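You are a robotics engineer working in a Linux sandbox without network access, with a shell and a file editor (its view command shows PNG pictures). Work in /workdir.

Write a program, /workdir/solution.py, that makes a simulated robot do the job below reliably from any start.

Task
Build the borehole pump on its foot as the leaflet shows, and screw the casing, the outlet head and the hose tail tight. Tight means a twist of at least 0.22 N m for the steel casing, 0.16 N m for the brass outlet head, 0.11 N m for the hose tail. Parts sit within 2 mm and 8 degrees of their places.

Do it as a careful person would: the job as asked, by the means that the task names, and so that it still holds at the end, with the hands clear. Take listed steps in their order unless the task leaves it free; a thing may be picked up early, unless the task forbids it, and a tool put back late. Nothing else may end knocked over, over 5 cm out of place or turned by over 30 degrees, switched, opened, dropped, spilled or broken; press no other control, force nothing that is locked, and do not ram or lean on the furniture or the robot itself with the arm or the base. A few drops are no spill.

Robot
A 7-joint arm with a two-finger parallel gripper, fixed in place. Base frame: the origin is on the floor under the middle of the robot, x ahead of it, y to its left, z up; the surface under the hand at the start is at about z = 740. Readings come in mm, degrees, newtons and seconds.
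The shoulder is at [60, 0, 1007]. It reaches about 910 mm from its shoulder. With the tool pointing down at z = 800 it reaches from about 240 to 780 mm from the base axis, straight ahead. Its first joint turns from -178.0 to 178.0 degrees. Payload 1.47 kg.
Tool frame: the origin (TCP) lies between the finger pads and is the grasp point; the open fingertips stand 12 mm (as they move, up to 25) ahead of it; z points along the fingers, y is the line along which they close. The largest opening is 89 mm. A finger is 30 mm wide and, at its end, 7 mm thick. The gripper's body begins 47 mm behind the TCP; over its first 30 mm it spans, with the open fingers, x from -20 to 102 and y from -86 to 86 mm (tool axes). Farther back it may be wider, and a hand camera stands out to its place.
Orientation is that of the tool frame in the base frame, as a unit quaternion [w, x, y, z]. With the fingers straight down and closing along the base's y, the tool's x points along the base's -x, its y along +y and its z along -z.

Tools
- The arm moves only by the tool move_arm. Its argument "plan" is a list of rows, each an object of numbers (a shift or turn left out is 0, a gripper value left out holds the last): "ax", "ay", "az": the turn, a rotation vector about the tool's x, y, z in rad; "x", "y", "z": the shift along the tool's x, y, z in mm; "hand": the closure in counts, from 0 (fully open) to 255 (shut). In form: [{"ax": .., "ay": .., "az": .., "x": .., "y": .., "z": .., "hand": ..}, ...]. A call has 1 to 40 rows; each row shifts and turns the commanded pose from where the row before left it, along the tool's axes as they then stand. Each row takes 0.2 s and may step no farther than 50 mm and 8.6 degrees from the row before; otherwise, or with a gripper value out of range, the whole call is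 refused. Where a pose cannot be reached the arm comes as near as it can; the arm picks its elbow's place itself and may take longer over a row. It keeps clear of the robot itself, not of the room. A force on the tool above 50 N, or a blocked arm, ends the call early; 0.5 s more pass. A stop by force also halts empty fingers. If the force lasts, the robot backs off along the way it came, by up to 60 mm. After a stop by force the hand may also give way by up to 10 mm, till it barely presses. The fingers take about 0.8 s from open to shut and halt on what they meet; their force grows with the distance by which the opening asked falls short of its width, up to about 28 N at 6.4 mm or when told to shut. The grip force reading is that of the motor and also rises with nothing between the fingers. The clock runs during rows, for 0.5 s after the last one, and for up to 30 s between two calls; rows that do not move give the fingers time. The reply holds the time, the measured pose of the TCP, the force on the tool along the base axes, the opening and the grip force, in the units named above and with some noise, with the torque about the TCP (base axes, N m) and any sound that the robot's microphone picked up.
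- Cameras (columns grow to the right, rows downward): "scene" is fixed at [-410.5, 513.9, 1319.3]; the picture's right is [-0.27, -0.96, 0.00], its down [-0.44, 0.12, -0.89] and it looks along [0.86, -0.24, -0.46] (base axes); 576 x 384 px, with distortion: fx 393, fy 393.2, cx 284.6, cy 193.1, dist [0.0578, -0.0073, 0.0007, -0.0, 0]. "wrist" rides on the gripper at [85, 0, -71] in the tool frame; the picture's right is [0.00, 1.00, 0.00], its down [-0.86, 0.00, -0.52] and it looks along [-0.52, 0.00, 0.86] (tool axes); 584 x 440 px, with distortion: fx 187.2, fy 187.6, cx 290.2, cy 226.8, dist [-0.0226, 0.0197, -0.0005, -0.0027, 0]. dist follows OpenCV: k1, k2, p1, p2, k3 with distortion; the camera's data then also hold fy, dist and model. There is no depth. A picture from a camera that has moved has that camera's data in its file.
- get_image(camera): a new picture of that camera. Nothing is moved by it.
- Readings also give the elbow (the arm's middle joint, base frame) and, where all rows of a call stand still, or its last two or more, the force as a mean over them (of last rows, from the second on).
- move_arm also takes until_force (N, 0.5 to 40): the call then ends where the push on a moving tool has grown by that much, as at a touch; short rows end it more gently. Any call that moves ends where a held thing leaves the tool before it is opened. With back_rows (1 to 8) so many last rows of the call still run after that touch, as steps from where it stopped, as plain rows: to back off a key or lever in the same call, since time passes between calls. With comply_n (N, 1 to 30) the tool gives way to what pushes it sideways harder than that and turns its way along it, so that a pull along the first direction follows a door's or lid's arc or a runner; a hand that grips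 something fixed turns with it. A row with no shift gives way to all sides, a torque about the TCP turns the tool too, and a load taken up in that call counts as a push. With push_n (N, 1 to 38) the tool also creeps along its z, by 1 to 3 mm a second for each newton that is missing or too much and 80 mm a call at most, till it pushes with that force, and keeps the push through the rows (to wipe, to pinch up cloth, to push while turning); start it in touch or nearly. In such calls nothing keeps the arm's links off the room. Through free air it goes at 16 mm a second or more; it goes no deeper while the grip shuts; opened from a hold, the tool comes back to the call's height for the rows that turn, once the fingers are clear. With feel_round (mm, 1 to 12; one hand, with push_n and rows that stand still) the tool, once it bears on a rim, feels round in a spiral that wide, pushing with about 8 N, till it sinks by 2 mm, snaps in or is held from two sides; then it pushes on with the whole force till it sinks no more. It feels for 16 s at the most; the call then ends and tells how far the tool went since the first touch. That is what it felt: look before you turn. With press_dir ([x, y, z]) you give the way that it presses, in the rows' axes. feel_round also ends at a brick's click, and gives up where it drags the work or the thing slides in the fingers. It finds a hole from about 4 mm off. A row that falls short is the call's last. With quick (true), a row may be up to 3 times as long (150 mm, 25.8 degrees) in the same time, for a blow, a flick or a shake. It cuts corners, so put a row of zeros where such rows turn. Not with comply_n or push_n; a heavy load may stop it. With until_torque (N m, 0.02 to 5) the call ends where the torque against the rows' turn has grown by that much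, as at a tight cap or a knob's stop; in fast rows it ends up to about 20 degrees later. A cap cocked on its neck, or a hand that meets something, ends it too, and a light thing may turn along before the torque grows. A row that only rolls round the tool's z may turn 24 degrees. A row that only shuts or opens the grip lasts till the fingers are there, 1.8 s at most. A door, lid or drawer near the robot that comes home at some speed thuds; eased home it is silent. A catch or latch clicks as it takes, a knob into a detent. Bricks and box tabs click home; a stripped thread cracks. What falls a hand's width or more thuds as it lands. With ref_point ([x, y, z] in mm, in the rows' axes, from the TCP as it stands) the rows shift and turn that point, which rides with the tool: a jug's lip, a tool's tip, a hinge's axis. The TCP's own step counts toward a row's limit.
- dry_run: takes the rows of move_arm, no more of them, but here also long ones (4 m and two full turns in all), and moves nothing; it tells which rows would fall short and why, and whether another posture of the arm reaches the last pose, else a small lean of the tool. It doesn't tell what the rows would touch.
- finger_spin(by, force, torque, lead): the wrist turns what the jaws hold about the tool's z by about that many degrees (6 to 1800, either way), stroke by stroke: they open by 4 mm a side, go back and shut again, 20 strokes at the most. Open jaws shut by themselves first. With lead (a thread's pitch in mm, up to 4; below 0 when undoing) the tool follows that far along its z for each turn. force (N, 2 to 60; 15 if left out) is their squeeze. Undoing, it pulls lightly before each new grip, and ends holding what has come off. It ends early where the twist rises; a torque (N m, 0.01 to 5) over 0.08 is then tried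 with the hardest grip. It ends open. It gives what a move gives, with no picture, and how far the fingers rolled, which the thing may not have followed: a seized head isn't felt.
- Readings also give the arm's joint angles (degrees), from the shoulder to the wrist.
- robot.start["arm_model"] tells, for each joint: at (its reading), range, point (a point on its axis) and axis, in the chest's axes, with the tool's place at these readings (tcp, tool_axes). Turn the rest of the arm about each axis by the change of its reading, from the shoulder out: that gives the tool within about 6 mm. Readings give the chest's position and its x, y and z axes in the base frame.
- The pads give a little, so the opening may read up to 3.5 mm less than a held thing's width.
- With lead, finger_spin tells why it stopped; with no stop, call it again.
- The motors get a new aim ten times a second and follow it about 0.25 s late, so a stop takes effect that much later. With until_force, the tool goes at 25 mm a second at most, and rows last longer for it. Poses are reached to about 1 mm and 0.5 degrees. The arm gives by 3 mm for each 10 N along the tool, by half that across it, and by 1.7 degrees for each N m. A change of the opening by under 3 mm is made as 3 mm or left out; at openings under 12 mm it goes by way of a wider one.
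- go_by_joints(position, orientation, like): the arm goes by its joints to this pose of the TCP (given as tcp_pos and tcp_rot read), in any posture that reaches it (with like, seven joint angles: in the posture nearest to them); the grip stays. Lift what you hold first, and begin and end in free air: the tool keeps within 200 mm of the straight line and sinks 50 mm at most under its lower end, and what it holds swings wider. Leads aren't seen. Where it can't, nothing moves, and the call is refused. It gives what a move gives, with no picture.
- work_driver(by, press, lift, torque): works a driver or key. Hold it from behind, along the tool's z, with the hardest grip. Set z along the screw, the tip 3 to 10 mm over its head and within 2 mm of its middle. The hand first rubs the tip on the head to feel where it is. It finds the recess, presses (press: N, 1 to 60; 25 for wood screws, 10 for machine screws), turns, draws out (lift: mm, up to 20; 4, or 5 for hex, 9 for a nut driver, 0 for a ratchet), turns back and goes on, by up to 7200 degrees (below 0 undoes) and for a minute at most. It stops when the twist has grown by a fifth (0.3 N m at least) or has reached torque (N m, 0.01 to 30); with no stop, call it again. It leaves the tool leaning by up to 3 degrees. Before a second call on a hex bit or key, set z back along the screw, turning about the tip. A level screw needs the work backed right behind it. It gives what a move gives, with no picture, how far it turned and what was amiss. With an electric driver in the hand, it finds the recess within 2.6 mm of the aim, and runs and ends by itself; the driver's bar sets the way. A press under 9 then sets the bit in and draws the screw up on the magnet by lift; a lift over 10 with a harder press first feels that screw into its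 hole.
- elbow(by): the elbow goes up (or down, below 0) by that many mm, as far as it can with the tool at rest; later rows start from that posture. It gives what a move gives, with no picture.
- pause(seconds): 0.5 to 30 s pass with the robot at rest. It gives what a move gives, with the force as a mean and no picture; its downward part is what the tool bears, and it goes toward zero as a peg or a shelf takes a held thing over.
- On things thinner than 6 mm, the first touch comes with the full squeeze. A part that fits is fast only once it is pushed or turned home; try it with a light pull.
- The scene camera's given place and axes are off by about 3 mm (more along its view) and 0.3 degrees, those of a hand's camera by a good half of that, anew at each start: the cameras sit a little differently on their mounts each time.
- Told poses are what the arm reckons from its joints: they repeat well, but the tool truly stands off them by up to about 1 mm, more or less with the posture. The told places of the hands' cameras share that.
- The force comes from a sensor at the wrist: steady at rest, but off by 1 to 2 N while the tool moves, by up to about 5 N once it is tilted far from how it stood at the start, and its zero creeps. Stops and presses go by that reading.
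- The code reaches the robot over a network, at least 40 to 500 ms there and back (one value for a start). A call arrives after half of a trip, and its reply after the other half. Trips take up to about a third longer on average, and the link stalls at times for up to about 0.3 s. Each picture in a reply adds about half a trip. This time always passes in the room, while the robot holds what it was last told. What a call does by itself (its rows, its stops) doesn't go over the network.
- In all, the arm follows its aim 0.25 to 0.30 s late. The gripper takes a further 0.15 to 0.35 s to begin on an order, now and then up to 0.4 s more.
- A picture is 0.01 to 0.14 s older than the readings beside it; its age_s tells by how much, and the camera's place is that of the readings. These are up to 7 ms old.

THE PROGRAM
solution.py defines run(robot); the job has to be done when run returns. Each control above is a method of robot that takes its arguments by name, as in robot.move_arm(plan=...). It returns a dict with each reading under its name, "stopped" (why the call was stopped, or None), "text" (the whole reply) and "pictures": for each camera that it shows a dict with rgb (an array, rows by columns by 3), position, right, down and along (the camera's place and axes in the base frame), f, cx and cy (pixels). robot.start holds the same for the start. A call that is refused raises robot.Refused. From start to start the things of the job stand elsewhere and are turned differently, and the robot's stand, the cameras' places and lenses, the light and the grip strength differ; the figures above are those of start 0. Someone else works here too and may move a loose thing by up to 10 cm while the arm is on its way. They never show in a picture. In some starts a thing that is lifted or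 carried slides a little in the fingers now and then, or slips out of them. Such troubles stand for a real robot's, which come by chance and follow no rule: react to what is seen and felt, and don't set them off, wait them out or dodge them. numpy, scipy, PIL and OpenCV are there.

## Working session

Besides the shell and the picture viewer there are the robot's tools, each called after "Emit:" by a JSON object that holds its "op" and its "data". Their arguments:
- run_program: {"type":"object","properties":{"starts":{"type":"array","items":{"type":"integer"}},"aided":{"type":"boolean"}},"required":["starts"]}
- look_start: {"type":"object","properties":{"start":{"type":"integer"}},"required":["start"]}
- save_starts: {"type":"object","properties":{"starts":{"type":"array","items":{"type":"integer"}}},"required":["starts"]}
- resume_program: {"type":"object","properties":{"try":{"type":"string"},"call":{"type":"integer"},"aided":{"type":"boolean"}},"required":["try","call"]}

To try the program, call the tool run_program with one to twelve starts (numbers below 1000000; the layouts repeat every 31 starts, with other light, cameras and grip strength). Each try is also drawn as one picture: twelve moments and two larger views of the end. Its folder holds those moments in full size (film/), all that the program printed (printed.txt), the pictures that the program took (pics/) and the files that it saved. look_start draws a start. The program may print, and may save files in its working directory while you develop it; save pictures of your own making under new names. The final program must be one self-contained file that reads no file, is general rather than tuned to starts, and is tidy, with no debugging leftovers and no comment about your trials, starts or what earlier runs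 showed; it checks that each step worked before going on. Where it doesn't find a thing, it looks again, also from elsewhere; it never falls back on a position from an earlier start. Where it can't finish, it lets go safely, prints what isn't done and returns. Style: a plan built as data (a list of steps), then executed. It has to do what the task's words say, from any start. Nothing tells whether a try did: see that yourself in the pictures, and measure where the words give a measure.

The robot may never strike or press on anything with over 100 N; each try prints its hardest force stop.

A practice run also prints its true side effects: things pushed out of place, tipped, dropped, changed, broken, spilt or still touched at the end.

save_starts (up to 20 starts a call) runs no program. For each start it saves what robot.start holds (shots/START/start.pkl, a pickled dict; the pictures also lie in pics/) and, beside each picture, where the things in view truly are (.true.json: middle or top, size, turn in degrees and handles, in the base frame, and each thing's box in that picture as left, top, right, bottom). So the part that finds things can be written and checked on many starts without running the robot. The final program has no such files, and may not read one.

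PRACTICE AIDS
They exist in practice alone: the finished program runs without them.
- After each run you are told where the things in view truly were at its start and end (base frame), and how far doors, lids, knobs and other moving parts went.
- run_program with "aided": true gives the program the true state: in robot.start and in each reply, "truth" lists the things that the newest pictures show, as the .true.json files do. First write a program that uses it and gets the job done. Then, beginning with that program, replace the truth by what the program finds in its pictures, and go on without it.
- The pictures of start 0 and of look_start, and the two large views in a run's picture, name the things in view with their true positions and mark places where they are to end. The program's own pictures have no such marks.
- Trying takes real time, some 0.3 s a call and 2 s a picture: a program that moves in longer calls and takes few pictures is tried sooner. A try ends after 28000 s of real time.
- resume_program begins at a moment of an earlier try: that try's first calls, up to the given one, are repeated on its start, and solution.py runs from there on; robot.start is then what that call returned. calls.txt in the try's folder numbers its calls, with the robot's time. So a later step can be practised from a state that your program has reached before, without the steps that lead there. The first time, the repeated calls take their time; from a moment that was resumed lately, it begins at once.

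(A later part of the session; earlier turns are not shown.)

```bash
cd /workdir && cat src/d_bench.py src/e_plan.py
```

```text
# ---------------------------------------------------------------- the bench

CELL = 2.0
GRID = grid(np.arange(-520, 480, CELL), np.arange(-700, 700, CELL))
U, V = GRID[..., 0], GRID[..., 1]


def disc(radius):
    return cv2.getStructuringElement(cv2.MORPH_ELLIPSE, (2 * round(radius / CELL) + 1,) * 2)


def from_above(views, points, colour):
    """For each view: how much a grid of points shows a colour, and where it is seen."""
    both = np.array([view.warp(np.dstack([view.likeness[colour], view.clear]), points) for view in views])
    return both[..., 0], np.float32(both[..., 1] > 0.99)


def largest_patch(mask):
    labels, _ = ndimage.label(mask)
    return labels == np.bincount(labels.ravel(), weights=mask.ravel()).argmax()


class Bench:
    """What stands on the bench, in a frame at the pump's foot: u away from the robot and v to the left."""

    def __init__(self, foot, facing):
        self.foot, self.facing = at_height(foot, TABLE), facing
        self.ahead = np.array([heading(facing), heading(facing + 90)])
        self.ground = self.point(grid(np.arange(-200, 150, 12), np.arange(-420, 380, 12))).reshape(-1, 3)
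        self.built = FOOT_TOP   # the height of the pump's body so far
        self.parts = []
        self.top = np.zeros(U.shape, bool)           # where the bench top is
        self.fixed = np.zeros(U.shape, np.float32)   # the heights of all that is neither part nor pump
        self.leaflet = None
        self.keep_free = np.zeros((0, 3))            # points that the arm needs for the step in hand

    def add_to_pump(self, step):
        self.built = max(self.built, step.seat + step.kind.height)
        self.keep_free = np.zeros((0, 3))

    def point(self, uv, height=0.0):
        return self.foot + np.asarray(uv) @ self.ahead + height * UP

    def cells(self, points):
        index = np.rint(((points - self.foot) @ self.ahead.T - GRID[0, 0]) / CELL).astype(int)
        return np.clip(index[..., 0], 0, U.shape[0] - 1), np.clip(index[..., 1], 0, U.shape[1] - 1)

    def of_kind(self, kind):
        return [part for part in self.parts if part.kind is kind]

    def burdens(self, part):
        """The other parts that lie on this one or lean on it."""
        return [other for other in self.parts if other is not part and not other.stands
                and part.touches(other.surface(), 2) and other.centre[2] > part.centre[2] - 3]

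    def heights(self, parts, built):
        """How high everything stands over the bench, with these loose parts and the pump built that high (0: left out)."""
        heights, radii = self.fixed.copy(), np.hypot(U, V)
        for within, height in (((np.abs(U) < 39) & (np.abs(V) < 61), 7), (np.hypot(U, np.abs(V) - 50) < 10, 14),
                               (radii < 36, 28), (radii < 29, built), (radii < 7, SHAFT_TIP)) if built else ():
            heights[within] = np.maximum(heights[within], height)
        for part in parts:
            points = part.surface()
            np.maximum.at(heights, self.cells(points), points[:, 2] - TABLE)
        return heights

    def blank_fixtures(self, view):
        """Takes the pump and the leaflet out of a view."""
        fill(view.clear, view.project(self.point(grid((-41, 41), (-63, 63)), 6)), 0.0)
        for radius, height in ((33, self.built + 3), (9, SHAFT_TIP + 3)):
            fill(view.clear, view.project(self.foot + np.array([radius * CIRCLE, radius * CIRCLE + height * UP])), 0.0)
        if self.leaflet is not None:
            fill(view.clear, view.project(np.linspace(self.leaflet[:, None], self.leaflet[None], 8)), 0.0)

    def take_stock(self, views, wanted):
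        """Finds the loose parts of the kinds in the list `wanted`, and maps all else that stands about."""
        if self.leaflet is None:
            self._find_leaflet(views)
        for view in views:
            self.blank_fixtures(view)
        plain = self._plain(views)[0]
        front = U[plain.sum(axis=1) > 150].min()
        self.top = (U > front) & (cv2.morphologyEx(np.uint8(plain), cv2.MORPH_CLOSE, np.ones((45, 45))) > 0)
        self.parts = self._find_standing_casing(views, U > front) if CASING in wanted else []
        for kind in (POPPET, GUIDE, SCREEN, HEAD, IMPELLER, DIFFUSER, CASING, TAIL):
            self.parts += self._find(views, kind, wanted.count(kind) - len(self.of_kind(kind)), self.top)
        plain, seen = self._plain(views)
        for part in self.parts:
            plain[self.cells(part.surface(1))] = True
        clutter = cv2.morphologyEx(np.uint8(seen & ~plain & (U > front + 8)), cv2.MORPH_OPEN, disc(6))
        (near, right), (_, left) = (self.leaflet[[0, -1]] - self.foot) @ self.ahead.T
        sheet = (U >= near) & (V > right) & (V < left)
        tallest = CASING.height if CASING in wanted and not self.of_kind(CASING) else 50
        self.fixed = np.float32(np.maximum.reduce([tallest * clutter, sheet * np.minimum(8 + 1.5 * (U - near), 265),
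                                                   (U > near + 235) * 600]))

    def find_again(self, views, part):
        """Replaces a part by what close views show near its place; returns that, or None."""
        self.parts.remove(part)
        for view in views:
            self.blank_fixtures(view)
            for other in self.parts:
                if other.kind is part.kind or part.kind.colour == "steel":
                    view.blank(other)
        near = np.linalg.norm(self.point(GRID) - at_height(part.centre, TABLE), axis=2) < 130
        found = self._find_standing_casing(views, near) if part.kind is CASING else []
        found = found or self._find(views, part.kind, 1, near & self.top)
        self.parts += found
        return found[0] if found else None

    def free_places(self):
        """The most open places within easy reach."""
        points, free = self.point(GRID), self.top & (self.heights(self.parts, self.built) == 0)
        free[self.cells(self.keep_free[self.keep_free[:, 2] < TABLE + CASING.height + 20])] = False
        space = CELL * cv2.distanceTransform(np.uint8(free), cv2.DIST_L2, 5)
        reach = np.linalg.norm((points - SHOULDER)[..., :2], axis=2)
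        score = np.minimum(space, 90) - 0.3 * np.maximum(np.abs(reach - 540) - 70, 0) - np.hypot(U, V) / 50
        for _ in range(5):
            peak = np.unravel_index(score.argmax(), score.shape)
            yield points[peak]
            score[np.linalg.norm(points - points[peak], axis=2) < 50] = -np.inf

    def _plain(self, views):
        """Where the bare bench shows, and where anything does."""
        bench, seen = from_above(views, self.point(GRID), "bench")
        plain = cv2.morphologyEx(np.uint8((bench * seen).max(axis=0) > 0.5), cv2.MORPH_OPEN, disc(4))
        return largest_patch(plain), seen.max(axis=0) > 0

    def _find_leaflet(self, views):
        """The leaflet leans back from its lower edge, and hides a wide strip of the bench behind the foot."""
        bench, seen = from_above(views, self.point(GRID), "bench")
        hidden = np.uint8(((bench * seen).sum(axis=0) < 0.3 * seen.sum(axis=0)) & (U > 70) & (U < 260) & (np.abs(V) < 330))
        sheet = cv2.morphologyEx(cv2.morphologyEx(hidden, cv2.MORPH_CLOSE, disc(4)), cv2.MORPH_OPEN, np.ones((3, 70)))
        rows = np.flatnonzero(sheet.any(axis=1))[:25]
        if len(rows) < 25:
            raise Trouble("the leaflet is not in sight")
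        sides = np.median([V[row, sheet[row] > 0][[0, -1]] for row in rows], axis=0) + (-3, 3)
        self.leaflet = np.array([self.point((U[rows[0], 0] - 4 + back, v), z) for v in sides
                                 for back, z in ((0, 0), (175, 265), (235, 0))])

    def _find_standing_casing(self, views, within):
        """The casing's side has the bench's colour, but its dark mouth shows from everywhere."""
        dark, seen = from_above(views, self.point(GRID, CASING.height), "black")
        mouth, around = disc(20) / disc(20).sum(), disc(40) - np.pad(disc(30), 5)
        scores = [np.where(cv2.erode(visible, disc(8)), cv2.filter2D(image, -1, mouth)
                           - cv2.filter2D(image, -1, around / around.sum()), 9) for image, visible in zip(dark, seen)]
        score = np.min(scores, axis=0) * (np.sum(np.less(scores, 9), axis=0) > 1) * within
        peak = np.unravel_index(blur(score, 1).argmax(), score.shape)
        if score[peak] < 0.25:
            return []
        part = Part.resting(CASING, self.point(GRID[peak]))
        for view in views:
            view.blank(part)
        return [part]

    def _find(self, views, kind, count, within):
        """Tries the places where a patch of the kind's colour and size has bench round it."""
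        if count <= 0:
            return []
        points = self.point(GRID[::2, ::2], min(kind.height / 2, kind.radius))
        (colour, seen), (bench, _) = from_above(views, points, kind.colour), from_above(views, points, "bench")

        def mean(images, size):
            box = (round(kind.radius * size / (4 * CELL)) * 2 + 1,) * 2
            return cv2.blur((images * seen).sum(axis=0), box) / (cv2.blur(seen.sum(axis=0), box) + 0.3)

        spots = (mean(colour, 1.8) - mean(colour, 4.5)) * ramp(mean(bench, 4.5), 0.1, 0.4) * within[::2, ::2]
        found = []
        for _ in range(count + 3):
            peak = np.unravel_index(spots.argmax(), spots.shape)
            if len(found) == count or spots[peak] < 0.05:
                break
            nearest = sorted(views, key=lambda view: (not view.sees(points[peak][None])[0],
                                                      apart(view.position, points[peak])))[:4]
            part = match_pose(nearest, kind, points[peak])
            for centre in (points[peak], part.centre):
                spots[np.linalg.norm((points - centre)[..., :2], axis=2) < kind.radius + 8] = 0
            if agreement(nearest, part) > (0.25 if kind.colour == "steel" else 0.45):
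                found.append(part)
                for view in views:
                    view.blank(part)
        return found


# ---------------------------------------------------------------- grips and ways

GAP = 6.0                       # the pads stand this far off a part before they close on it
HOVER = 60.0                    # the hand comes straight down on its work from at least this high
MARGINS = (2, 4, 8, 14, 22)
SLACK = 6.0                     # in passing, the joints may go this much nearer to their limits than at work
LEANS = (-33, -15, 0, 15, 33, 45, 57)


def fitting_point(width):
    """The point of the pads where a part's axis crosses their tips."""
    return np.array([-11.0, 0.0, fingertip(width)])


@dataclass(frozen=True, eq=False)
class Grip:
    """A part between the pads: its middle and its axis in the tool frame, and its width there."""
    kind: Kind
    centre: np.ndarray
    axis: np.ndarray
    width: float

    @staticmethod
    def of(part, pose, width):
        return Grip(part.kind, (part.centre - pose.at) @ pose.axes, part.axis @ pose.axes, width)

    @property
    def lean(self):
        """The lean at which the part stands upright."""
        return float(np.degrees(np.arctan2(self.axis[0], -self.axis[2])))

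    def held(self, pose):
        return Part(self.kind, pose.to_room(self.centre), pose.axes @ self.axis)

    def upright(self, point, yaw):
        """The pose that holds the part upright with its lower end at point."""
        return Pose.placing(self.centre - self.kind.height / 2 * self.axis, point, yaw, self.lean)

    def set_down(self, place, yaw, lean):
        pose = Pose.placing(self.centre, place, yaw, lean)
        return pose.raised(TABLE - self.held(pose).lowest)


@dataclass(frozen=True, eq=False)
class Pick:
    """A way to take a part. With lean_after it is only taken to be set down at that lean in the open."""
    part: Part
    pose: Pose
    width: float
    lean_after: float = None
    gain: float = 0.0    # how much the grip is worth apart from the room round it
    gap: float = GAP

    @property
    def opening(self):
        return self.width + 2 * self.gap

    @property
    def grip(self):
        return Grip.of(self.part, self.pose, self.width)

    def narrowed(self):
        return replace(self, gap=GAP / 2, gain=self.gain - 6)

    def merit(self, relief, tried=()):
        merit = relief.merit(self.pose, self.opening, least=4 if self.gap == GAP else 2)
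        repeats = sum(apart(pose.at, self.pose.at) < 15 and abs(wrap(pose.yaw - self.pose.yaw)) < 25 for pose in tried)
        return merit if merit is None else merit + self.gain - 6 * repeats


def approaches(part):
    """The yaws at which the pads close across the part, each with its tilt towards the camera's side."""
    flat = min(part.tilt, 180 - part.tilt) < 8
    yaws = bearing(part.centre - SHOULDER) + np.arange(-140, 141, 10) if flat \
        else bearing(part.axis) + np.array([0, 180, -8, 8, 172, 188])
    return [(yaw, np.degrees(np.arctan2(part.axis @ heading(yaw), part.axis[2]))) for yaw in yaws]


def fitting_picks(part):
    """Grips in which the part can go straight onto the pump."""
    kind, width = part.kind, part.kind.width_at(part.kind.hold)
    return [Pick(part, Pose.placing(fitting_point(width), part.at(kind.hold), yaw, lean - tilt), width, gain=-2 * rank)
            for rank, lean in enumerate(kind.leans) for yaw, tilt in approaches(part)
            if LEANS[0] <= lean - tilt <= LEANS[-1]]


def moving_picks(part):
    """Grips for moving the part into the open and turning it as far towards upright as the bench allows."""
    kind, picks = part.kind, []
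    height = max(kind.waist, kind.height - 30) if part.tilt < 45 else kind.waist
    width = kind.width_at(height)
    for yaw, tilt in approaches(part):
        for lean in LEANS:
            swings = [(rest, wrap(tilt - side * rest)) for rest in kind.rests for side in (1, -1)] + [(part.tilt, 0)]
            rest, swing = next(pair for pair in swings if LEANS[0] - 8 <= lean + pair[1] <= LEANS[-1] + 8)
            after = float(np.clip(lean + swing, LEANS[0], LEANS[-1]))
            lying = Part.resting(kind, part.centre, rest)
            point = pad_point(width, (lean, after), [it.at(height)[2] - it.lowest for it in (part, lying)])
            if point is not None:
                gain = (part.tilt - rest) / 4 - abs(lean - 15) / 20
                picks.append(Pick(part, Pose.placing(point, part.at(height), yaw, lean), width, after, gain))
    return picks


def pad_point(width, leans, heights):
    """The innermost point of the pads that keeps them off the bench when held at these leans and heights."""
    x, depth = grid(np.arange(-12, 13), np.arange(9)).reshape(-1, 2).T
    clear = np.all([depth * np.cos(lean) + 15 * abs(np.sin(lean)) + x * np.sin(lean) < height - 2
                    for lean, height in zip(np.radians(leans), heights)], axis=0)
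    pick = (clear * (np.minimum(depth + 3, 15 - np.abs(x)) + (depth + 15 - np.abs(x)) / 100)).argmax()
    return np.array([x[pick], 0.0, fingertip(width) - depth[pick]]) if clear.any() else None


def tight_picks(part):
    return [pick.narrowed() for pick in fitting_picks(part) + moving_picks(part)]


def eased(pose, lean):
    """The pose at another lean, with the wrist drawn into the middle of its reach."""
    wrist = pose.to_room(WRIST) - SHOULDER
    wrist = SHOULDER + np.clip(np.hypot(*wrist[:2]), 400, 480) * heading(bearing(wrist))
    return Pose.placing(WRIST, wrist, pose.yaw, lean).at_height(pose.at[2])


class Relief:
    """The heights on the bench, grown by several margins, to keep the arm clear of them."""

    def __init__(self, bench, kinematics, parts, built):
        self.cells, self.kinematics = bench.cells, kinematics
        heights = bench.heights(parts, built)
        grown = {margin: cv2.dilate(heights, disc(margin)) for margin in MARGINS}
        self.levels = {margin: TABLE + level + margin * (level > 0) for margin, level in grown.items()}

    def points(self, pose, opening, grip=None, slack=0):
        """Points all over the hand, its load and the links, or None if the arm cannot be at pose."""
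        links = self.kinematics.link_points(pose, slack)
        if links is None:
            return None
        pads, hand = hand_points(round(opening))
        load = [grip.held(pose).surface(8, CIRCLE) + UP] if grip else []
        return np.vstack([pose.to_room(pads), pose.to_room(hand) - 3 * UP, links - 8 * UP, *load])

    def room(self, pose, opening, grip=None):
        """The margin by which the arm clears everything at pose and straight above it; 0 if it does not."""
        points = self.points(pose, opening, grip)
        if points is None:
            return 0
        cells = self.cells(points)
        room = max((margin for margin, level in self.levels.items() if (points[:, 2] > level[cells]).all()), default=0)
        return room if room and self.kinematics.link_points(pose.raised(HOVER)) is not None else 0

    def merit(self, pose, opening, grip=None, side=0.0, least=4):
        """How good a pose is to work at, or None: mostly its room, then a wrist well bent to the given side."""
        room = self.room(pose, opening, grip)
        return min(room, 14) - abs(abs(pose.roll) - 70) / 20 - 5 * (side * pose.roll < 0) if room >= least else None

    def lifted(self, pose, opening, grip=None, margin=MARGINS[-1]):
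        """The pose raised till all is clear by the margin, or None if the arm cannot be there."""
        for _ in range(6):
            points = self.points(pose, opening, grip, SLACK)
            if points is None:
                return None
            lack = (np.maximum(self.levels[margin][self.cells(points)], TABLE + 15) - points[:, 2]).max()
            if lack < 1:
                return pose
            pose = pose.raised(lack)
        return None

    def route(self, start, goal, grip):
        """A low way for a held part from over start to over goal, or None. It is as direct and roomy as may be."""
        detours = ([], [eased(start, start.lean), eased(goal, goal.lean)], [eased(start, 0), eased(goal, 0)])
        ways = (self._way([start, *detour, goal], grip, margin) for margin in (22, 8, 4) for detour in detours)
        return next((way for way in ways if way), None)

    def _way(self, stations, grip, margin):
        low = min(station.at[2] for station in stations)
        level = [station.at_height(low + 20) for station in stations]
        way = []
        for pose in [stations[0].at_height(max(stations[0].at[2], low + 20)),
                     *(pose for a, b in zip(level, level[1:]) for pose in a.way_to(b, margin + 3))]:
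            way.append(self.lifted(pose, grip.width, grip, margin))
            if way[-1] is None:
                return None
        heights = ndimage.maximum_filter1d([pose.at[2] for pose in way], 3)
        heights = np.minimum(np.maximum.accumulate(heights), np.maximum.accumulate(heights[::-1])[::-1])
        way = [pose.at_height(z) for pose, z in zip(way, heights)]
        return way if all(self.kinematics.link_points(pose, SLACK) is not None for pose in way) else None


def best(options, merit, works=lambda option: True):
    """The option with the highest merit among those that work, or None."""
    rated = [(rating, option) for option in options if (rating := merit(option)) is not None]
    return next((option for _, option in sorted(rated, key=lambda pair: -pair[0])[:25] if works(option)), None)
```

```bash
cd /workdir && cat src/f_arm.py && sed -n 1,190p src/g_job.py
```

```text
# ---------------------------------------------------------------- the arm

CRUISE = TABLE + 355   # the empty hand travels at this height, over everything on the bench


class Arm:
    """The robot's controls in terms of poses. Rows count from the commanded pose, which is kept in `pose`."""

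    def __init__(self, robot):
        self.robot, self.reading = robot, robot.start
        self.kinematics = Kinematics(robot.start)
        self.pose = self.measured
        self.mount = np.zeros(6)

    @property
    def opening(self):
        return self.reading["opening"]

    @property
    def axes(self):
        return Rotation.from_quat(np.roll(self.reading["tcp_rot"], -1)).as_matrix()

    @property
    def measured(self):
        axes = self.axes
        yaw = bearing(axes[:, 1]) + 90
        lean = np.degrees(np.arctan2(axes[:, 2] @ heading(yaw), -axes[2, 2]))
        return Pose(np.array(self.reading["tcp_pos"]), yaw, float(lean))

    def within_reach(self, pose, slack=0):
        """The pose drawn in, pushed out or moved off the robot's back as far as the arm needs."""
        wrist = pose.to_room(WRIST) - SHOULDER
        out, forward = np.hypot(*wrist[:2]), np.clip(bearing(wrist), -95, 95)
        poses = (pose.shifted((out + by) * heading(forward) - at_height(wrist, 0))
                 for by in sorted(range(-300, 200, 15), key=abs))
        return next((pose for pose in poses if self.kinematics.link_points(pose, slack) is not None), pose)

    def overhead(self, pose):
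        return self.within_reach(pose.at_height(max(CRUISE, pose.at[2])))

    def _rows(self, poses, **options):
        rows = []
        for before, after in zip([self.pose, *poses], poses):
            change = np.r_[before.axes.T @ (after.at - before.at), cv2.Rodrigues(before.axes.T @ after.axes)[0].ravel()]
            rows.append(dict(zip(("x", "y", "z", "ax", "ay", "az"), change.tolist())))
        for first in range(0, len(rows), 40):
            self.reading = self.robot.move_arm(plan=rows[first:first + 40], **options)
            self.pose = poses[:first + 40][-1]
            if self.reading["stopped"]:
                break
        return self.reading["stopped"]

    def _through(self, goals, step):
        return [pose for before, goal in zip([self.pose, *goals], goals) for pose in before.way_to(goal, step)]

    def move(self, *goals, step=40.0):
        """Moves through the goals in free air."""
        self._rows(self._through(goals, step))
        self._arrive(goals[-1])

    def _arrive(self, goal):
        if self.reading["stopped"] or np.linalg.norm(self.measured.at - goal.at) > 7:
            self.pose = self.measured
            raise Trouble(self.reading["stopped"] or "the arm fell short")
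        self.pose = goal

    def lower(self, goal, force, gently=10.0):
        """Sinks straight down to goal or to a touch, the last mm gently. Returns how far over goal the tool stays."""
        near = goal.raised(np.clip(self.pose.at[2] - goal.at[2], 0, gently))
        stopped = self._rows(self.pose.way_to(near, 10) + near.way_to(goal, 2), until_force=force)
        short = self.measured.at[2] - goal.at[2]
        if stopped:
            self.pose = goal.raised(short)
            if "as much as was asked" not in stopped:
                self.pose = self.measured
                raise Trouble(stopped)
        return short

    def feel_down(self, force, radius):
        """Presses down and feels round for the hole."""
        self.reading = self.robot.move_arm(plan=[{}] * 3, push_n=force, feel_round=radius,
                                           press_dir=(self.pose.axes.T @ -UP).tolist())
        self.pose = self.measured

    def jump(self, goal):
        """Goes by the joints, which also brings the elbow back up. A long swing is made in several hops."""
        way = self.pose.way_to(goal, step=100)
        for hop in np.array_split(way, len(way) // 14 + 1):
            joints = self.kinematics.solve(hop[-1])
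            if joints is None:
                raise Trouble("a pose is out of reach")
            try:
                self.reading = self.robot.go_by_joints(
                    position=hop[-1].at.tolist(), like=joints.tolist(),
                    orientation=np.roll(Rotation.from_matrix(hop[-1].axes).as_quat(), 1).tolist())
                self._arrive(hop[-1])
            except self.robot.Refused:
                self.move(hop[-1])

    def rise(self):
        """Goes straight up to the cruising height, giving way only to the limits of the reach."""
        if self.pose.at[2] < CRUISE - 1:
            heights = np.linspace(self.pose.at[2], CRUISE, int((CRUISE - self.pose.at[2]) / 38) + 2)[1:]
            self._rows(self._through([self.within_reach(self.pose.at_height(z), SLACK) for z in heights], 45))
            if self.reading["stopped"] or self.measured.at[2] < CRUISE - 7:
                self.pose = self.measured
                self.jump(self.overhead(eased(self.pose, 15)))

    def cruise(self, goal):
        """Takes the empty hand up, across and down to goal."""
        self.rise()
        self.jump(self.overhead(goal))
        if goal.at[2] < CRUISE:
            self.move(goal)

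    def set_opening(self, width):
        self.reading = self.robot.move_arm(plan=[{"hand": float(np.clip((89.2 - width) / 0.351, 0, 255))}])

    def spin(self, angle, torque):
        """Screws the part between the pads in. Tells whether the torque was reached."""
        for _ in range(3):
            self.reading = self.robot.finger_spin(by=angle, force=20, torque=torque, lead=PITCH)
            self.pose = self.measured
            angle -= self.reading.get("fingers rolled", angle)
            if self.reading["stopped"] or angle < 10:
                break
        return "rose to the torque" in (self.reading["stopped"] or "")

    def meets_twist(self, torque):
        """Rolls the hand on by a few degrees. Tells whether the torque was reached."""
        self.reading = self.robot.move_arm(plan=[{"az": np.radians(0.4)}] * 15, until_torque=torque)
        self.pose = self.measured
        return "torque" in (self.reading["stopped"] or "")

    def look(self, ground=np.zeros((0, 3))):
        picture = self.robot.get_image(camera="wrist")["pictures"]["wrist"]
        return self.view(picture, ground)

    def view(self, picture, ground=np.zeros((0, 3))):
        pieces = hand_pieces(min(self.opening, 89))
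        hand = [self.reading["tcp_pos"] + piece @ self.axes.T for piece in pieces[:6] + pieces[8:9]]
        return View(picture, ground, hand, self.mount)


# ---------------------------------------------------------------- the job

# where the camera goes to survey the bench, as (u, v, which way its side of the hand points)
SURVEY = ((-60, 200, 1), (30, 0, 1), (-60, -200, 1), (-60, 110, -1), (40, -100, -1), (-80, -260, -1), (60, -380, -1))
ROLL = 50.0      # the hand works this far to either side of the arm's plane, where the wrist is well bent
PLAY = 1.8       # a part that is felt within this of its height is in its place
ATTEMPTS = 6


class Job:
    def __init__(self, robot):
        self.arm = Arm(robot)
        self.todo = list(PLAN)
        self.bench = None
        self.grip = None   # the part in the hand
        self.corner = 0.0  # for an impeller in the hand: where a corner of its bore points, against the hand's yaw
        self.zero = 0.0    # how much too high everything on the pump feels
        self.tried = []    # the poses at which parts were to be taken, so that a second try differs from the first

    def relief(self, parts=None, built=None):
        bench = self.bench
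        return Relief(bench, self.arm.kinematics, bench.parts if parts is None else parts,
                      bench.built if built is None else built)

    # ------------------------------------------------------------ looking

    def look_down(self, place, height, yaw):
        """A picture from that height over place, or from as near there as the arm may go."""
        pose = self.arm.within_reach(Pose.placing(CAMERA, at_height(place, TABLE + height), yaw, LEAN))
        if pose.at[2] < CRUISE and self.bench:
            pose = self.relief().lifted(pose, 89) or self.arm.overhead(pose)
        try:
            self.arm.cruise(pose)
        except Trouble as trouble:
            print(f"Looking from where the arm has got to: {trouble}")
        return self.arm.look(self.bench.ground) if self.bench else self.arm.look()

    def sightings(self):
        """Likely places of the foot: from the first pictures, then from views across the whole reach."""
        pictures = self.arm.robot.start["pictures"]
        first = [sight_foot(self.arm.view(pictures["wrist"])), sight_foot(View(pictures["scene"]))]
        yield from sorted(first, key=lambda sighting: -sighting[0])
        for direction in (10, 45, -25, 80, -60):
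            yield sight_foot(self.look_down(SHOULDER + 520 * heading(direction), 500, direction))

    def find_foot(self):
        for likelihood, place in self.sightings():
            if likelihood < 0.3:
                continue
            try:
                outward = bearing(place - SHOULDER)
                view = self.look_down(place, 400, outward + ROLL)
                foot, facing = measure_foot(view, sight_foot(view)[1])
                views = [self.look_down(foot, 300, outward + roll) for roll in (ROLL, -ROLL)]
                foot, facing, self.arm.mount = calibrate(views, foot, facing)
                self.bench = Bench(foot, facing)
                return
            except Trouble as trouble:
                print(f"Looking on for the foot: {trouble}")
        raise Trouble("the pump's foot was not found")

    def survey(self):
        """Finds all the parts that are still to be fitted, and looks closer at those that are hard to make out."""
        self.clear_away(89)
        views = [self.look_down(self.bench.point((u, v)), 460, self.bench.facing + 80 * side) for u, v, side in SURVEY]
        self.bench.take_stock(views, [step.kind for step in self.todo])
        for part in list(self.bench.parts):
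            if part.kind in (POPPET, TAIL) or not part.stands:
                self.examine(part)

    def examine(self, part):
        """Finds a part anew in close views from three sides."""
        self.clear_away(89)
        outward = bearing(part.centre - SHOULDER)
        sides = (80, 0, -80) if self.arm.pose.roll > 0 else (-80, 0, 80)
        views = [self.look_down(part.centre - 130 * heading(outward + side), 210,
                                outward + np.copysign(ROLL, side or sides[0])) for side in sides]
        return self.bench.find_again(views, part)

    def look_in_hand(self):
        """Measures how the part sits between the pads."""
        view, pose = self.arm.look(self.bench.ground), self.arm.measured
        part, share = fit_rims(view, self.grip.held(pose), reach=5, rise=2, swing=2 * pose.axes[:, 1])
        grip = Grip.of(part, pose, self.grip.width)
        if share < 0.35 or abs(grip.lean - self.grip.lean) > 10:
            raise Trouble(f"the {part.kind.name} does not sit as it should in the hand")
        self.grip = grip

    # ------------------------------------------------------------ handling

    def clear_away(self, opening):
        """Takes the empty hand up and sets its opening there."""
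        self.arm.rise()
        self.arm.set_opening(opening)

    def best_pick(self, parts, picks):
        """The best of the picks for these parts that also has a way out into the open, or None."""
        reliefs = {part: self.relief([other for other in self.bench.parts if other is not part]) for part in parts}
        return best([pick for part in parts for pick in picks(part)],
                    lambda pick: pick.merit(reliefs[pick.part], self.tried),
                    lambda pick: reliefs[pick.part].route(pick.pose, eased(pick.pose, 0), pick.grip))

    def boxed_in(self):
        """The parts that the hand could no longer get at beside the finished pump."""
        later = self.relief([], FULL_HEIGHT)
        return [part for part in self.bench.parts if apart(part.centre, self.bench.foot) < 160
                and all(pick.merit(later) is None for pick in moving_picks(part))]

    def in_the_way(self, parts):
        """The loose parts that spoil the best grip which there would be on one of these without them."""
        bare = self.relief([])
        pick = best([pick for part in parts for pick in fitting_picks(part) + moving_picks(part) + tight_picks(part)],
                    lambda pick: pick.merit(bare, self.tried))
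        if pick is None:
            return []
        self.bench.keep_free = bare.points(pick.pose, pick.opening)
        room = min(bare.room(pick.pose, pick.opening), 8)
        return [other for other in self.bench.parts
                if other is not pick.part and self.relief([other]).room(pick.pose, pick.opening) < room]

    def choose(self, kind):
        """A pick for fitting a part of this kind, or else one that makes that possible."""
        bench, wanted = self.bench, self.bench.of_kind(kind)
        if not wanted:
            raise Trouble(f"no {kind.name} is in sight")
        free = [part for part in wanted if not bench.burdens(part)]
        burdens = [other for part in wanted for other in bench.burdens(part)]
        boxed_in = self.boxed_in()
        pick = (self.best_pick([part for part in boxed_in if part in free], fitting_picks)
                or self.best_pick(boxed_in, moving_picks) or self.best_pick(free, fitting_picks)
                or self.best_pick(free, moving_picks) or self.best_pick(burdens, moving_picks)
                or self.best_pick(self.in_the_way(free or burdens), moving_picks)
                or self.best_pick(wanted + burdens, tight_picks))
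        if pick is None:
            raise Trouble(f"the hand cannot get at the {kind.name}")
        self.tried.append(pick.pose)
        return pick

    def take(self, pick):
        """Takes a part after a last look at it. Returns False if it is not as it was thought to be."""
        self.clear_away(pick.opening)
        self.arm.cruise(pick.pose.raised(HOVER))
        view = self.arm.look(self.bench.ground)
        part = confirm(view, pick.part)
        if part is None:
            if self.examine(pick.part) is None:
                self.survey()
            return False
        if part.kind is IMPELLER:
            self.corner = hex_corner(view, part) - pick.pose.yaw
        self.close_on(part, pick.pose.shifted(part.centre - pick.part.centre), pick.width)
        self.bench.parts.remove(pick.part)
        return True

    def close_on(self, part, pose, width):
        self.arm.move(pose.at_height(self.arm.pose.at[2]))
        if self.arm.lower(pose, force=6) > 1.5:
            raise Trouble(f"the fingers met something on their way down to the {part.kind.name}")
        self.arm.set_opening(0)
        if not -5 < self.arm.opening - width < 3:
            self.arm.set_opening(max(width, self.arm.opening) + 2 * GAP)
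            raise Trouble(f"the fingers did not close on the {part.kind.name}")
        self.grip = Grip.of(part, self.arm.pose, width)

    def carry(self, goal):
        """Takes the part in the hand to goal, low over the bench."""
        way = self.relief().route(self.arm.pose, goal, self.grip)
        if way is None:
            raise Trouble(f"there is no way for the {self.grip.kind.name}")
        self.arm.move(*way, goal)

    def release(self):
        self.arm.set_opening(self.grip.width + 2 * GAP)
        self.grip = None

    def set_aside(self, lean):
        """Sets the part in the hand down in the open at that lean, and sees how it has come to rest."""
        arm, grip, relief = self.arm, self.grip, self.relief()
        poses = [grip.set_down(place, bearing(place - SHOULDER) + roll, lean)
                 for place in self.bench.free_places() for roll in range(-100, 101, 25)]
        pose = best(poses, lambda pose: relief.merit(pose, grip.width + 2 * GAP, grip, side=arm.pose.roll),
                    lambda pose: relief.route(arm.pose, pose.raised(20), grip))
        if pose is None:
            raise Trouble(f"there is no room to set the {grip.kind.name} down")
        self.carry(pose.raised(20))
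        arm.lower(pose.raised(-3), force=3)
        part = grip.held(arm.pose)
        self.release()
```

```bash
cd /workdir && sed -n 190,380p src/g_job.py; cat dev/trace.py dev/scatter.py
```

```text
        self.release()
        self.bench.parts.append(part)
        self.examine(part)

    def fetch(self, kind):
        """Ends with a part of this kind in the hand, held for fitting."""
        for _ in range(12):
            pick = self.choose(kind)
            if self.take(pick):
                if pick.lean_after is None:
                    return
                self.set_aside(pick.lean_after)
        raise Trouble(f"the {kind.name} could not be made ready")

    # ------------------------------------------------------------ at the pump

    def best_yaw(self, pose_at, opening, yaws=None):
        """The yaw at which the hand works best at the pump; pose_at gives the pose for a yaw."""
        relief = self.relief(built=0)
        yaws = bearing(self.bench.foot - SHOULDER) + np.arange(-120, 121, 10) if yaws is None else yaws
        yaw = best(yaws, lambda yaw: relief.merit(pose_at(yaw), opening, side=self.arm.pose.roll))
        if yaw is None:
            raise Trouble("the hand has no room at the pump")
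        return yaw

    def insert(self, step):
        """Lowers the part in the hand onto the pump and lets go of it."""
        arm, bench, opening = self.arm, self.bench, self.grip.width + 2 * GAP
        entry = max(SHAFT_TIP, bench.built) + 8 - step.landing

        def landed(yaw):
            return self.grip.upright(bench.foot + step.landing * UP, yaw)

        keyed = bench.facing - self.corner + np.arange(0, 360, 60) if step.kind is IMPELLER else None
        yaw = self.best_yaw(landed, opening, keyed)
        self.carry(landed(yaw).shifted(entry * UP - 70 * heading(yaw)))
        self.look_in_hand()
        arm.move(landed(yaw).raised(entry))
        short = arm.lower(landed(yaw).raised(-3), force=10) - 3
        for twist in (4, -4, 8, -8):
            if short < PLAY:
                break
            if step.kind is IMPELLER and step.landing + short < HEX_TOP + 4:
                arm.move(landed(yaw + twist).raised(short + 2))
            else:
                arm.feel_down(force=10, radius=4)
            short = arm.lower(arm.pose.at_height(landed(yaw).at[2] - 3), force=10) - 3
        if short > 2 * PLAY:
            arm.move(arm.pose.raised(entry - short))
            raise Trouble(f"the {step.kind.name} stops {short:.0f} mm over its place")
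        self.release()
        self.check(step.kind, step.landing)

    def gauge(self, kind, seat, above):
        """How much too high a part with that seat stands, as felt on its top from `above` mm up; -6 if it is not there."""
        arm = self.arm

        def touching(yaw):
            corner = np.array([-14, 0, fingertip(kind.probe)])
            return Pose.placing(corner, self.bench.foot + (seat + kind.height) * UP, yaw, 45)

        pose = touching(arm.pose.yaw)
        if apart(pose.at, arm.pose.at) < 10 and abs(pose.lean - arm.pose.lean) < 20:
            arm.move(arm.pose.at_height(pose.at[2] + above), pose.raised(above))
        else:
            pose = touching(self.best_yaw(touching, kind.probe))
            arm.cruise(pose.raised(above))
        arm.set_opening(kind.probe)
        excess = arm.lower(pose.raised(self.zero - 6), force=4, gently=above + 6) - 6
        arm.move(arm.pose.raised(8))
        if kind is SCREEN and excess < PLAY:   # its top is flush with the foot's shoulder, so it has to be seen too
            arm.set_opening(89)
            view = arm.look(self.bench.ground)
            screen = Part(kind, self.bench.foot + (seat + kind.height / 2) * UP, UP)
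            return excess if ring_values(view, view.likeness["blue"], screen, 29, 22).mean() > 0.25 else -6
        return excess

    def feel_foot(self):
        """Touches the bare foot, whose top is shaped like a diffuser's. Later touches are measured from this one."""
        zero = self.gauge(DIFFUSER, FOOT_TOP - DIFFUSER.height, above=12)
        if abs(zero) < 4:
            self.zero = zero

    def check(self, kind, seat):
        excess = self.gauge(kind, seat, above=12)
        if abs(excess) > PLAY:
            raise Trouble(f"the top of the {kind.name} is felt {excess:+.1f} mm from its place")

    def set_wrench(self, step, height):
        """Puts the open fingers straight down round a threaded part whose lower end is at that height."""
        width = step.kind.width_at(step.wrench)

        def round_it(yaw):
            return Pose.placing(fingertip(width) * UP, self.bench.foot + (height + step.wrench) * UP, yaw, 0)

        pose = round_it(bearing(self.bench.foot - SHOULDER))
        self.clear_away(width + 2 * GAP)
        self.arm.cruise(pose.raised(step.kind.height - step.wrench + 10))
        if self.arm.lower(pose, force=6) > 1.5:
            raise Trouble(f"the fingers do not pass round the {step.kind.name}")
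        return width

    def screw(self, step, height):
        """Screws a part down from that height, and checks its twist and where it ends."""
        arm = self.arm
        width = self.set_wrench(step, height)
        tight = arm.spin(360 * (height - step.seat + 1.5) / PITCH, 1.36 * step.twist)
        if tight:
            arm.set_opening(0)
            tight = arm.meets_twist(1.15 * step.twist)
        arm.set_opening(width + 2 * GAP)
        if not tight:
            raise Trouble(f"the {step.kind.name} has not become tight")
        self.check(step.kind, step.seat)

    def take_off(self, step, height):
        """Takes a part that is stuck with its lower end at that height off the pump and sets it aside."""
        kind, width = step.kind, step.kind.width_at(step.kind.hold)
        part = Part(kind, self.bench.foot + (height + kind.height / 2) * UP, UP)

        def holding(yaw):
            return Pose.placing(fitting_point(width), part.at(kind.hold), yaw, kind.leans[0])

        pose = holding(self.best_yaw(holding, width + 2 * GAP))
        self.clear_away(width + 2 * GAP)
        self.arm.cruise(pose.raised(HOVER))
        self.close_on(part, pose, width)
        self.arm.move(pose.raised(max(SHAFT_TIP, self.bench.built, height) + 10 - height), step=10)
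        self.set_aside(kind.leans[0])

    def recover(self, step):
        """Empties the hand and finds out where the part is. Returns its height if it sits on the pump."""
        if self.let_go():
            return None
        self.clear_away(step.kind.probe)
        excess = self.gauge(step.kind, step.landing, above=max(SHAFT_TIP, self.bench.built) + 12 - step.landing)
        if excess > PLAY:
            self.take_off(step, step.landing + excess)
        elif step.landing + excess > step.seat - 1.2:
            return step.landing + excess
        else:
            self.survey()
        return None

    def let_go(self):
        """Sets down what the hand still holds, and tells whether there was anything."""
        holding = bool(self.grip) and self.arm.opening > self.grip.width / 3
        if holding:
            self.arm.move(self.arm.pose.raised(20))
            self.set_aside(float(np.clip(self.grip.lean, LEANS[0], LEANS[-1])))
        self.grip = None
        return holding

    def fit(self, step):
        """Does one step of the plan, and starts it over after a mishap."""
        for attempt in range(ATTEMPTS):
            try:
                height = self.recover(step) if attempt else None
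                if height is None:
                    self.fetch(step.kind)
                    self.insert(step)
                if step.twist:
                    self.screw(step, height or step.landing)
                self.bench.add_to_pump(step)
                return
            except Trouble as trouble:
                print(f"Trouble with the {step.kind.name}: {trouble}")
        raise Trouble(f"the {step.kind.name} could not be fitted")


def run(robot):
    job = Job(robot)
    try:
        job.find_foot()
        job.survey()
        job.feel_foot()
        while job.todo:
            job.fit(job.todo[0])
            job.todo.pop(0)
        print("The pump is built, and its three threads are tight.")
    except (Trouble, robot.Refused) as trouble:
        print(f"Stopped: {trouble}. Not fitted: {', '.join(step.kind.name for step in job.todo)}.")
    try:
        job.let_go()
        job.clear_away(89)
    except (Trouble, robot.Refused) as trouble:
        print(f"The hand could not be cleared: {trouble}")


# ---- development trace
import pickle as _pickle, time as _time, json as _json
_truths = open('truth.jsonl', 'a', buffering=1)
_log = open('log.txt', 'a', buffering=1)
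np.set_printoptions(precision=1, suppress=True, linewidth=200)
_calls = [0]; _full = open('full.txt', 'a', buffering=1)
def _s(x):
    if isinstance(x, Part): return '%s%s t%.0f/%.0f' % (x.kind.name.split()[-1], x.centre, x.tilt, bearing(x.axis))
    if isinstance(x, Pose): return 'P%s y%.0f l%.1f r%.0f' % (x.at, x.yaw, x.lean, x.roll)
    if isinstance(x, Pick): return '%s %s >%s' % (_s(x.part), _s(x.pose), x.lean_after)
    if isinstance(x, Step): return '%s@%s' % (x.kind.name, x.seat)
    if isinstance(x, Kind): return x.name
    if isinstance(x, Grip): return 'G%s l%.1f' % (x.centre, x.lean)
    if isinstance(x, (float, np.floating)): return '%.2f' % x
    if isinstance(x, (tuple, list)): return '(' + ', '.join(map(_s, x)) + ')'
    if isinstance(x, (View, Job, Arm)) or callable(x): return '.'
    return str(x)
def _trace(owner, name, extra=lambda *a: '', pre=False):
    f = getattr(owner, name) if owner else globals()[name]
    def g(*a, **k):
        if pre: _log.write('%d > %s %s\n' % (_calls[0], name, _s([x for x in a if not isinstance(x, (Job, Arm))])))
        try: r = f(*a, **k)
        except Exception as e:
            _log.write('%d   ! %s: %r\n' % (_calls[0], name, e)); raise
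        if not pre: _log.write('%d   %s%s -> %s %s\n' % (_calls[0], name, _s([x for x in a if not isinstance(x, (Job, Arm, View))]), _s(r), extra(*a)))
        return r
    setattr(owner, name, g) if owner else globals().__setitem__(name, g)
def _near(job, p, d=30):
    return [(t['name'][-8:], t['centre'], t.get('yaw'), t.get('tilt')) for t in job.arm.robot.truth if np.linalg.norm(np.array(t['centre']) - p) < d]
def _save(job):
    _pickle.dump(dict(foot=job.bench.foot, facing=job.bench.facing, mount=job.arm.mount, top=np.packbits(job.bench.top), fixed=job.bench.fixed.astype(np.int16),
                      leaflet=job.bench.leaflet, parts=[(p.kind.name, p.centre, p.axis) for p in job.bench.parts]), open('bench%d.pkl' % _calls[0], 'wb'))
    return '%d parts %s' % (len(job.bench.parts), _s([p for p in job.bench.parts if not p.stands]))
for _n in ('fit', 'set_aside', 'recover', 'take_off', 'screw', 'carry'): _trace(Job, _n, pre=True)
_trace(Job, 'find_foot', lambda j: '%s %.2f %s' % (j.bench.foot, j.bench.facing, j.arm.mount))
_trace(Job, 'survey', _save)
for _n in ('choose', 'gauge'): _trace(Job, _n)
_trace(Job, 'examine', lambda j, p: _near(j, p.centre, 35))
_trace(Job, 'close_on', lambda j, *a: 'o%.1f %s j%s' % (j.arm.opening, _s(j.grip), np.int32(j.arm.reading['joint angles'])))
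_trace(Job, 'look_in_hand', lambda j: '%s j%s %s' % (_s(j.grip), np.int32(j.arm.reading['joint angles']), _near(j, j.grip.held(j.arm.pose).centre)))
for _n in ('lower', 'feel_down'): _trace(Arm, _n, lambda a, *r: 'd%s F%s' % (a.measured.at - a.pose.at, a.reading['force']))
for _n in ('spin', 'meets_twist'): _trace(Arm, _n, lambda a, *r: '%s T%s %s' % ([a.reading.get(k) for k in ('fingers rolled', 'strokes', 'stopped')], a.reading['wrist_torque'], _s(a.pose)))
_fit = fit_rims
def fit_rims(view, part, *a, **k):
    r = _fit(view, part, *a, **k)
    if part.kind.name != 'disc': _log.write('%d   rims %s moved %s share %.2f tilt %.1f\n' % (_calls[0], _s(part), r[0].centre - part.centre, r[1], r[0].tilt))
    return r
_trace(None, 'hex_corner')
class _Robot:
    def __init__(self, robot): self._r, self.start, self.Refused, self.truth = robot, robot.start, robot.Refused, []
    def __getattr__(self, name):
        def f(**k):
            _calls[0] += 1
            try: r = getattr(self._r, name)(**k)
            except self.Refused as e:
                _log.write('%d   REFUSED %s %s: %s\n' % (_calls[0], name, k if name != 'move_arm' else '', e)); raise
            _full.write('%d %s %s\n' % (_calls[0], name, ' | '.join(l for l in r['text'].split('\n') if not l.startswith(('chest', 'elbow', 'joints allow', 'stops so', 'tcp_rot')))[:700]))
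            self.truth = r.get('truth') or self.truth
            if name == 'get_image' and r.get('truth'): _truths.write(_json.dumps([_calls[0], r['opening'] if 'opening' in r else None, [[t['name'], t['centre'], t.get('yaw'), t.get('tilt')] for t in r['truth']]]) + '\n')
            if r.get('stopped') and 'as much as' not in r['stopped']: _log.write('%d   STOP %s %s\n' % (_calls[0], name, r['stopped']))
            for key in r:
                if 'sound' in key or 'hear' in key: _log.write('%d   SOUND %s\n' % (_calls[0], r[key]))
            return r
        return f
_run = run
def run(robot):
    t = _time.time(); _run(_Robot(robot)); print('calls', _calls[0], 'real %.0f s' % (_time.time() - t))


# ---- development: drop parts on purpose, then look at each
def _scatter(robot):
    job = Job(robot); job.find_foot(); job.survey(); job.feel_foot(); arm = job.arm
    rng = np.random.default_rng(int(job.bench.foot[0]))
    count = {}
    for part in sorted(job.bench.parts, key=lambda p: p.kind.height):
        count[part.kind] = count.get(part.kind, 0) + 1
        if count[part.kind] > 2 or part not in job.bench.parts: continue
        pick = job.best_pick([part], fitting_picks)
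        if pick is None: continue
        try:
            if not job.take(pick): continue
            lean = rng.uniform(-33, -25); relief = job.relief(); h = 5 if part.kind is CASING else rng.uniform(25, 70)
            poses = [job.grip.set_down(place, bearing(place - SHOULDER) + roll, lean).raised(h) for place in job.bench.free_places() for roll in range(-100, 101, 25)]
            goal = best(poses, lambda pose: relief.merit(pose, 70, job.grip, side=arm.pose.roll), lambda pose: relief.route(arm.pose, pose, job.grip))
            job.carry(goal); place = job.grip.held(goal).centre; job.release()
            job.bench.parts.append(Part.resting(part.kind, place, 90))
        except (Trouble, AttributeError) as e:
            print(e)
            if job.grip: job.release()
    job.survey()
    for part in list(job.bench.parts):
        if part.stands and part.kind not in (POPPET, TAIL): job.examine(part)
    for part in list(job.bench.parts):
        job.look_down(part.centre, 175, bearing(part.centre - SHOULDER) + ROLL)
    job.clear_away(89)
_run = _scatter
```

```bash
cd /workdir && cat tmp/marks.py tmp/ds.py tmp/v2.py dev/lib.py dev/io_.py dev/pic.py; ls -t tmp | head -30; ls runs | tail -20
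```

```text
exec(open('tmp/ds.py').read())
import collections
S=[]   # (kind, true tilt, view, part, run)
for run in RUNS:
    if run=='030_start4': continue
    b,pics,T=dataset(run)
    for _,f in pics[7:]:
        c=loadpic(f); v=None
        for p in T:
            d=c['position']-p.centre
            if min(p.tilt,180-p.tilt)<3 and d[2]<230 and np.hypot(*d[:2])<150 and p.kind not in (SCREEN,):
                v=v or mkview(c,b.ground).remount(b.mount)
                if v.sees(p.rings([(p.kind.radius,p.kind.height)])[0]).mean()>.8: S.append((p.kind,p.tilt,v,p,run))
for run in ['027_start0']+['028_start%d'%s for s in (1,2,6,8,15,18)]:
    b=load_bench(run); calls=[int(l.split()[0]) for l in open(f'runs/{run}/full.txt') if l.split()[1]=='get_image']; fs=dict(zip(calls,sorted(glob.glob(f'runs/{run}/pics/*wrist.png'))[1:]))
    seen=collections.Counter()
    for l in open(f'runs/{run}/log.txt'):
        w=l.split()
        if w[1]=='close_on' or not w[1].startswith('rims'): continue
        k=kind_of({'name':w[2].split('[')[0]}); xyz=np.array(l.split('[')[1].split(']')[0].split(),float); seen[k]+=1
        if xyz[2]>820 or k is SCREEN or float(w[-3])<.6 or seen[k]>6: continue
        S.append((k,180 if (k is POPPET and run[-2:]=='15') else 0,mkview(loadpic(fs[int(w[0])]),b.ground,k.width_at(k.hold)+12).remount(b.mount),Part(k,xyz,UP),run))
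R=[]
for k,tilt,v,p,run in S:
    up=Part.resting(k,p.centre); q,share=fit_rims(v,up,6)
    rim=(k.radius,min(z for r,z in k.outline if r==k.radius),INSIDE); fl=Part.resting(replace(k,rims=(rim,)),p.centre,180); q2,share2=fit_rims(v,fl,6)
    o=bearing(np.array([v.position[2]-p.centre[2],apart(v.position,p.centre)]))
    H=lambda im,rs,h,n:np.abs(np.fft.rfft(np.mean([ring_values(v,im,q,r,h) for r in rs],0)))[n]/72
    m={IMPELLER:lambda:[H(v.likeness['cream'],[r],11,0) for r in (7.5,8,8.5)]+[H(v.contrast['bright'],[r],11,0)/H(v.contrast['bright'],[13],11,0) for r in (7.5,8,8.5)],
       DIFFUSER:lambda:[100*H(v.contrast['bright'],[13,15,17,19],21,n) for n in (8,9,10,11,12)],
       GUIDE:lambda:[100*H(im,[15,17],30,n) for n in (6,) for im in (v.contrast['bright'],v.contrast['green'],v.likeness['green'])]+[H(v.likeness['green'],[6],30,0)],
       POPPET:lambda:[H(v.likeness['red'],[r],30,0) for r in (1,2)]}.get(k,lambda:[])()
    R.append((k.name,tilt>90,[o,share,share2]+m))
np.set_printoptions(precision=2)
for key in sorted({r[:2] for r in R}):
    A=np.array([r[2] for r in R if r[:2]==key]); print(key,len(A)); print('   min',A.min(0)); print('   p10',np.percentile(A,10,0)); print('   p90',np.percentile(A,90,0)); print('   max',A.max(0))
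_n=__name__; __name__='x'; exec(open('tmp/v2.py').read()); __name__=_n
RUNS=['029_start3','030_start4','030_start12','030_start5']
def true_part(t):
    return Part(kind_of({'name':t[0]}),np.array(t[1],float),turn(t[3]*heading(t[2]))@UP)
def dataset(run):
    "bench at the last survey, its pictures (call, file, opening), and the true parts then"
    rows=[json.loads(l) for l in open(f'runs/{run}/truth.jsonl')]
    calls=[int(l.split()[0]) for l in open(f'runs/{run}/full.txt') if l.split()[1]=='get_image']
    fs=sorted(glob.glob(f'runs/{run}/pics/*wrist.png'))[1:]
    last=max(int(l.split()[0]) for l in open(f'runs/{run}/log.txt') if '> carry' in l)
    pics=[(c,f) for c,f in zip(calls,fs) if c>last]
    T=[]
    for c,_,things in rows[::-1]:
        if c>last:
            for t in things:
                k=kind_of({'name':t[0]})
                if k and not any(p.kind is k and np.linalg.norm(p.centre-t[1])<9 for p in T): T.append(true_part(t))
    return load_bench(run,-1),pics,T
def crop(c,v,p,size=110,half=None):
    x,y=v.project(p.centre); h=(half or max(p.kind.radius,p.kind.height/2)*1.35+4)*v.scale(p.centre)
    M=np.array([[size/(2*h),0,size/2-x*size/(2*h)],[0,size/(2*h),size/2-y*size/(2*h)]])
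    return cv2.warpAffine(np.ascontiguousarray(c['rgb'][...,::-1]),M,(size,size),flags=cv2.INTER_CUBIC)
def sheet(tiles,cols,out='tmp/a.png'):
    tiles=list(tiles); tiles+=[0*tiles[0]]*(-len(tiles)%cols)
    cv2.imwrite(out,np.vstack([np.hstack(tiles[i:i+cols]) for i in range(0,len(tiles),cols)]))
exec(open('dev/lib.py').read())
def load_bench(run,i=0):
    d=pickle.load(open(sorted(glob.glob(f'runs/{run}/bench*.pkl'),key=lambda f:int(f.split('bench')[-1][:-4]))[i],'rb'))
    b=Bench(d['foot'],d['facing']); b.top=np.unpackbits(d['top'])[:U.size].reshape(U.shape)>0; b.fixed=np.float32(d['fixed']); b.leaflet=d['leaflet']
    b.parts=[Part([k for k in KINDS.values() if k.name==n][0],c,a) for n,c,a in d['parts']]; b.mount=d['mount']
    return b
if __name__=='__main__':
  for run in sys.argv[1:]:
    b=load_bench(run); fs=sorted(glob.glob(f'runs/{run}/pics/*wrist.png'))[1:]
    VV=[mkview(loadpic(f),b.ground).remount(b.mount) for f in fs[3:10]]
    b._find_leaflet(VV); print(run,((b.leaflet-b.foot)@b.ahead.T)[[0,3]].ravel(), [int(v.position[2]) for v in VV])
import glob, json, pickle, time, sys
for _f in sorted(glob.glob('/workdir/src/*.py')): exec(compile(open(_f).read(), _f, 'exec'))
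exec(open('/workdir/dev/io_.py').read())
np.set_printoptions(precision=1, suppress=True, linewidth=200)
KINDS = {'screen': SCREEN, 'impeller': IMPELLER, 'diffuser': DIFFUSER, 'guide': GUIDE, 'poppet': POPPET, 'casing': CASING, 'head': HEAD, 'tail': TAIL}
def kind_of(t): return ([k for n, k in KINDS.items() if n in t['name']] + [None])[0]
def tool_of(c):
    "tool origin and axes from a wrist picture"
    y = c['right']; z = .857 * c['along'] - .515 * c['down']; z /= np.linalg.norm(z); x = np.cross(y, z); R = np.stack([x, y, z], 1)
    return c['position'] - R @ CAMERA, R
def mkview(c, ground, w=88.8):
    p, R = tool_of(c)
    return View(c, ground, [p + q @ R.T for q in hand_pieces(w)[:6] + hand_pieces(w)[8:9]])
import json,pickle,numpy as np,cv2
def loadpic(path):
    c=json.load(open(path[:-4]+'.json'))
    for k in('position','right','down','along','dist'): c[k]=np.array(c[k],float)
    c['rgb']=cv2.imread(path)[...,::-1].copy()
    return c
def start(s): return pickle.load(open(f'/workdir/shots/{s}/start.pkl','rb'))
def truth(s):
    T={}
    for c in('scene','wrist'):
        for t in json.load(open(f'/workdir/shots/{s}/pics/000_{c}.true.json'))['things']:
            T[(t['name'],tuple(t['centre']))]=t
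    return list(T.values())
import glob,sys
def pics_of(run):
    "call number (as in log.txt) -> picture file"
    calls=[int(l.split()[0]) for l in open(run+'/full.txt') if l.split()[1]=='get_image']
    fs=sorted(glob.glob(run+'/pics/*_wrist.png'),key=lambda f:int(f.split('/')[-1].split('_')[0]))[1:]
    return dict(zip(calls,fs))
if __name__=='__main__':
    P=pics_of(sys.argv[1]); print(' '.join(P[int(c)] for c in sys.argv[2:]))
q.py
a.png
marks.py
ds.py
m0.txt
m1.txt
mock.py
v2.py
src_ctx3
r1.py
why.py
mock.sh
v1.py
f5.py
k2.py
f4.py
f3.py
f2.py
k1.py
f1.py
g1.py
c1.py
b.png
m1.py
t2.py
t1.py
m2.py
parts.png
leaf.png
odd.png
022_start49
022_start51
022_start59
023_start0
024_start0
025_start0
026_start0
027_start0
028_start1
028_start15
028_start18
028_start2
028_start6
028_start8
029_start12
029_start3
029_start4
030_start12
030_start4
030_start5
```

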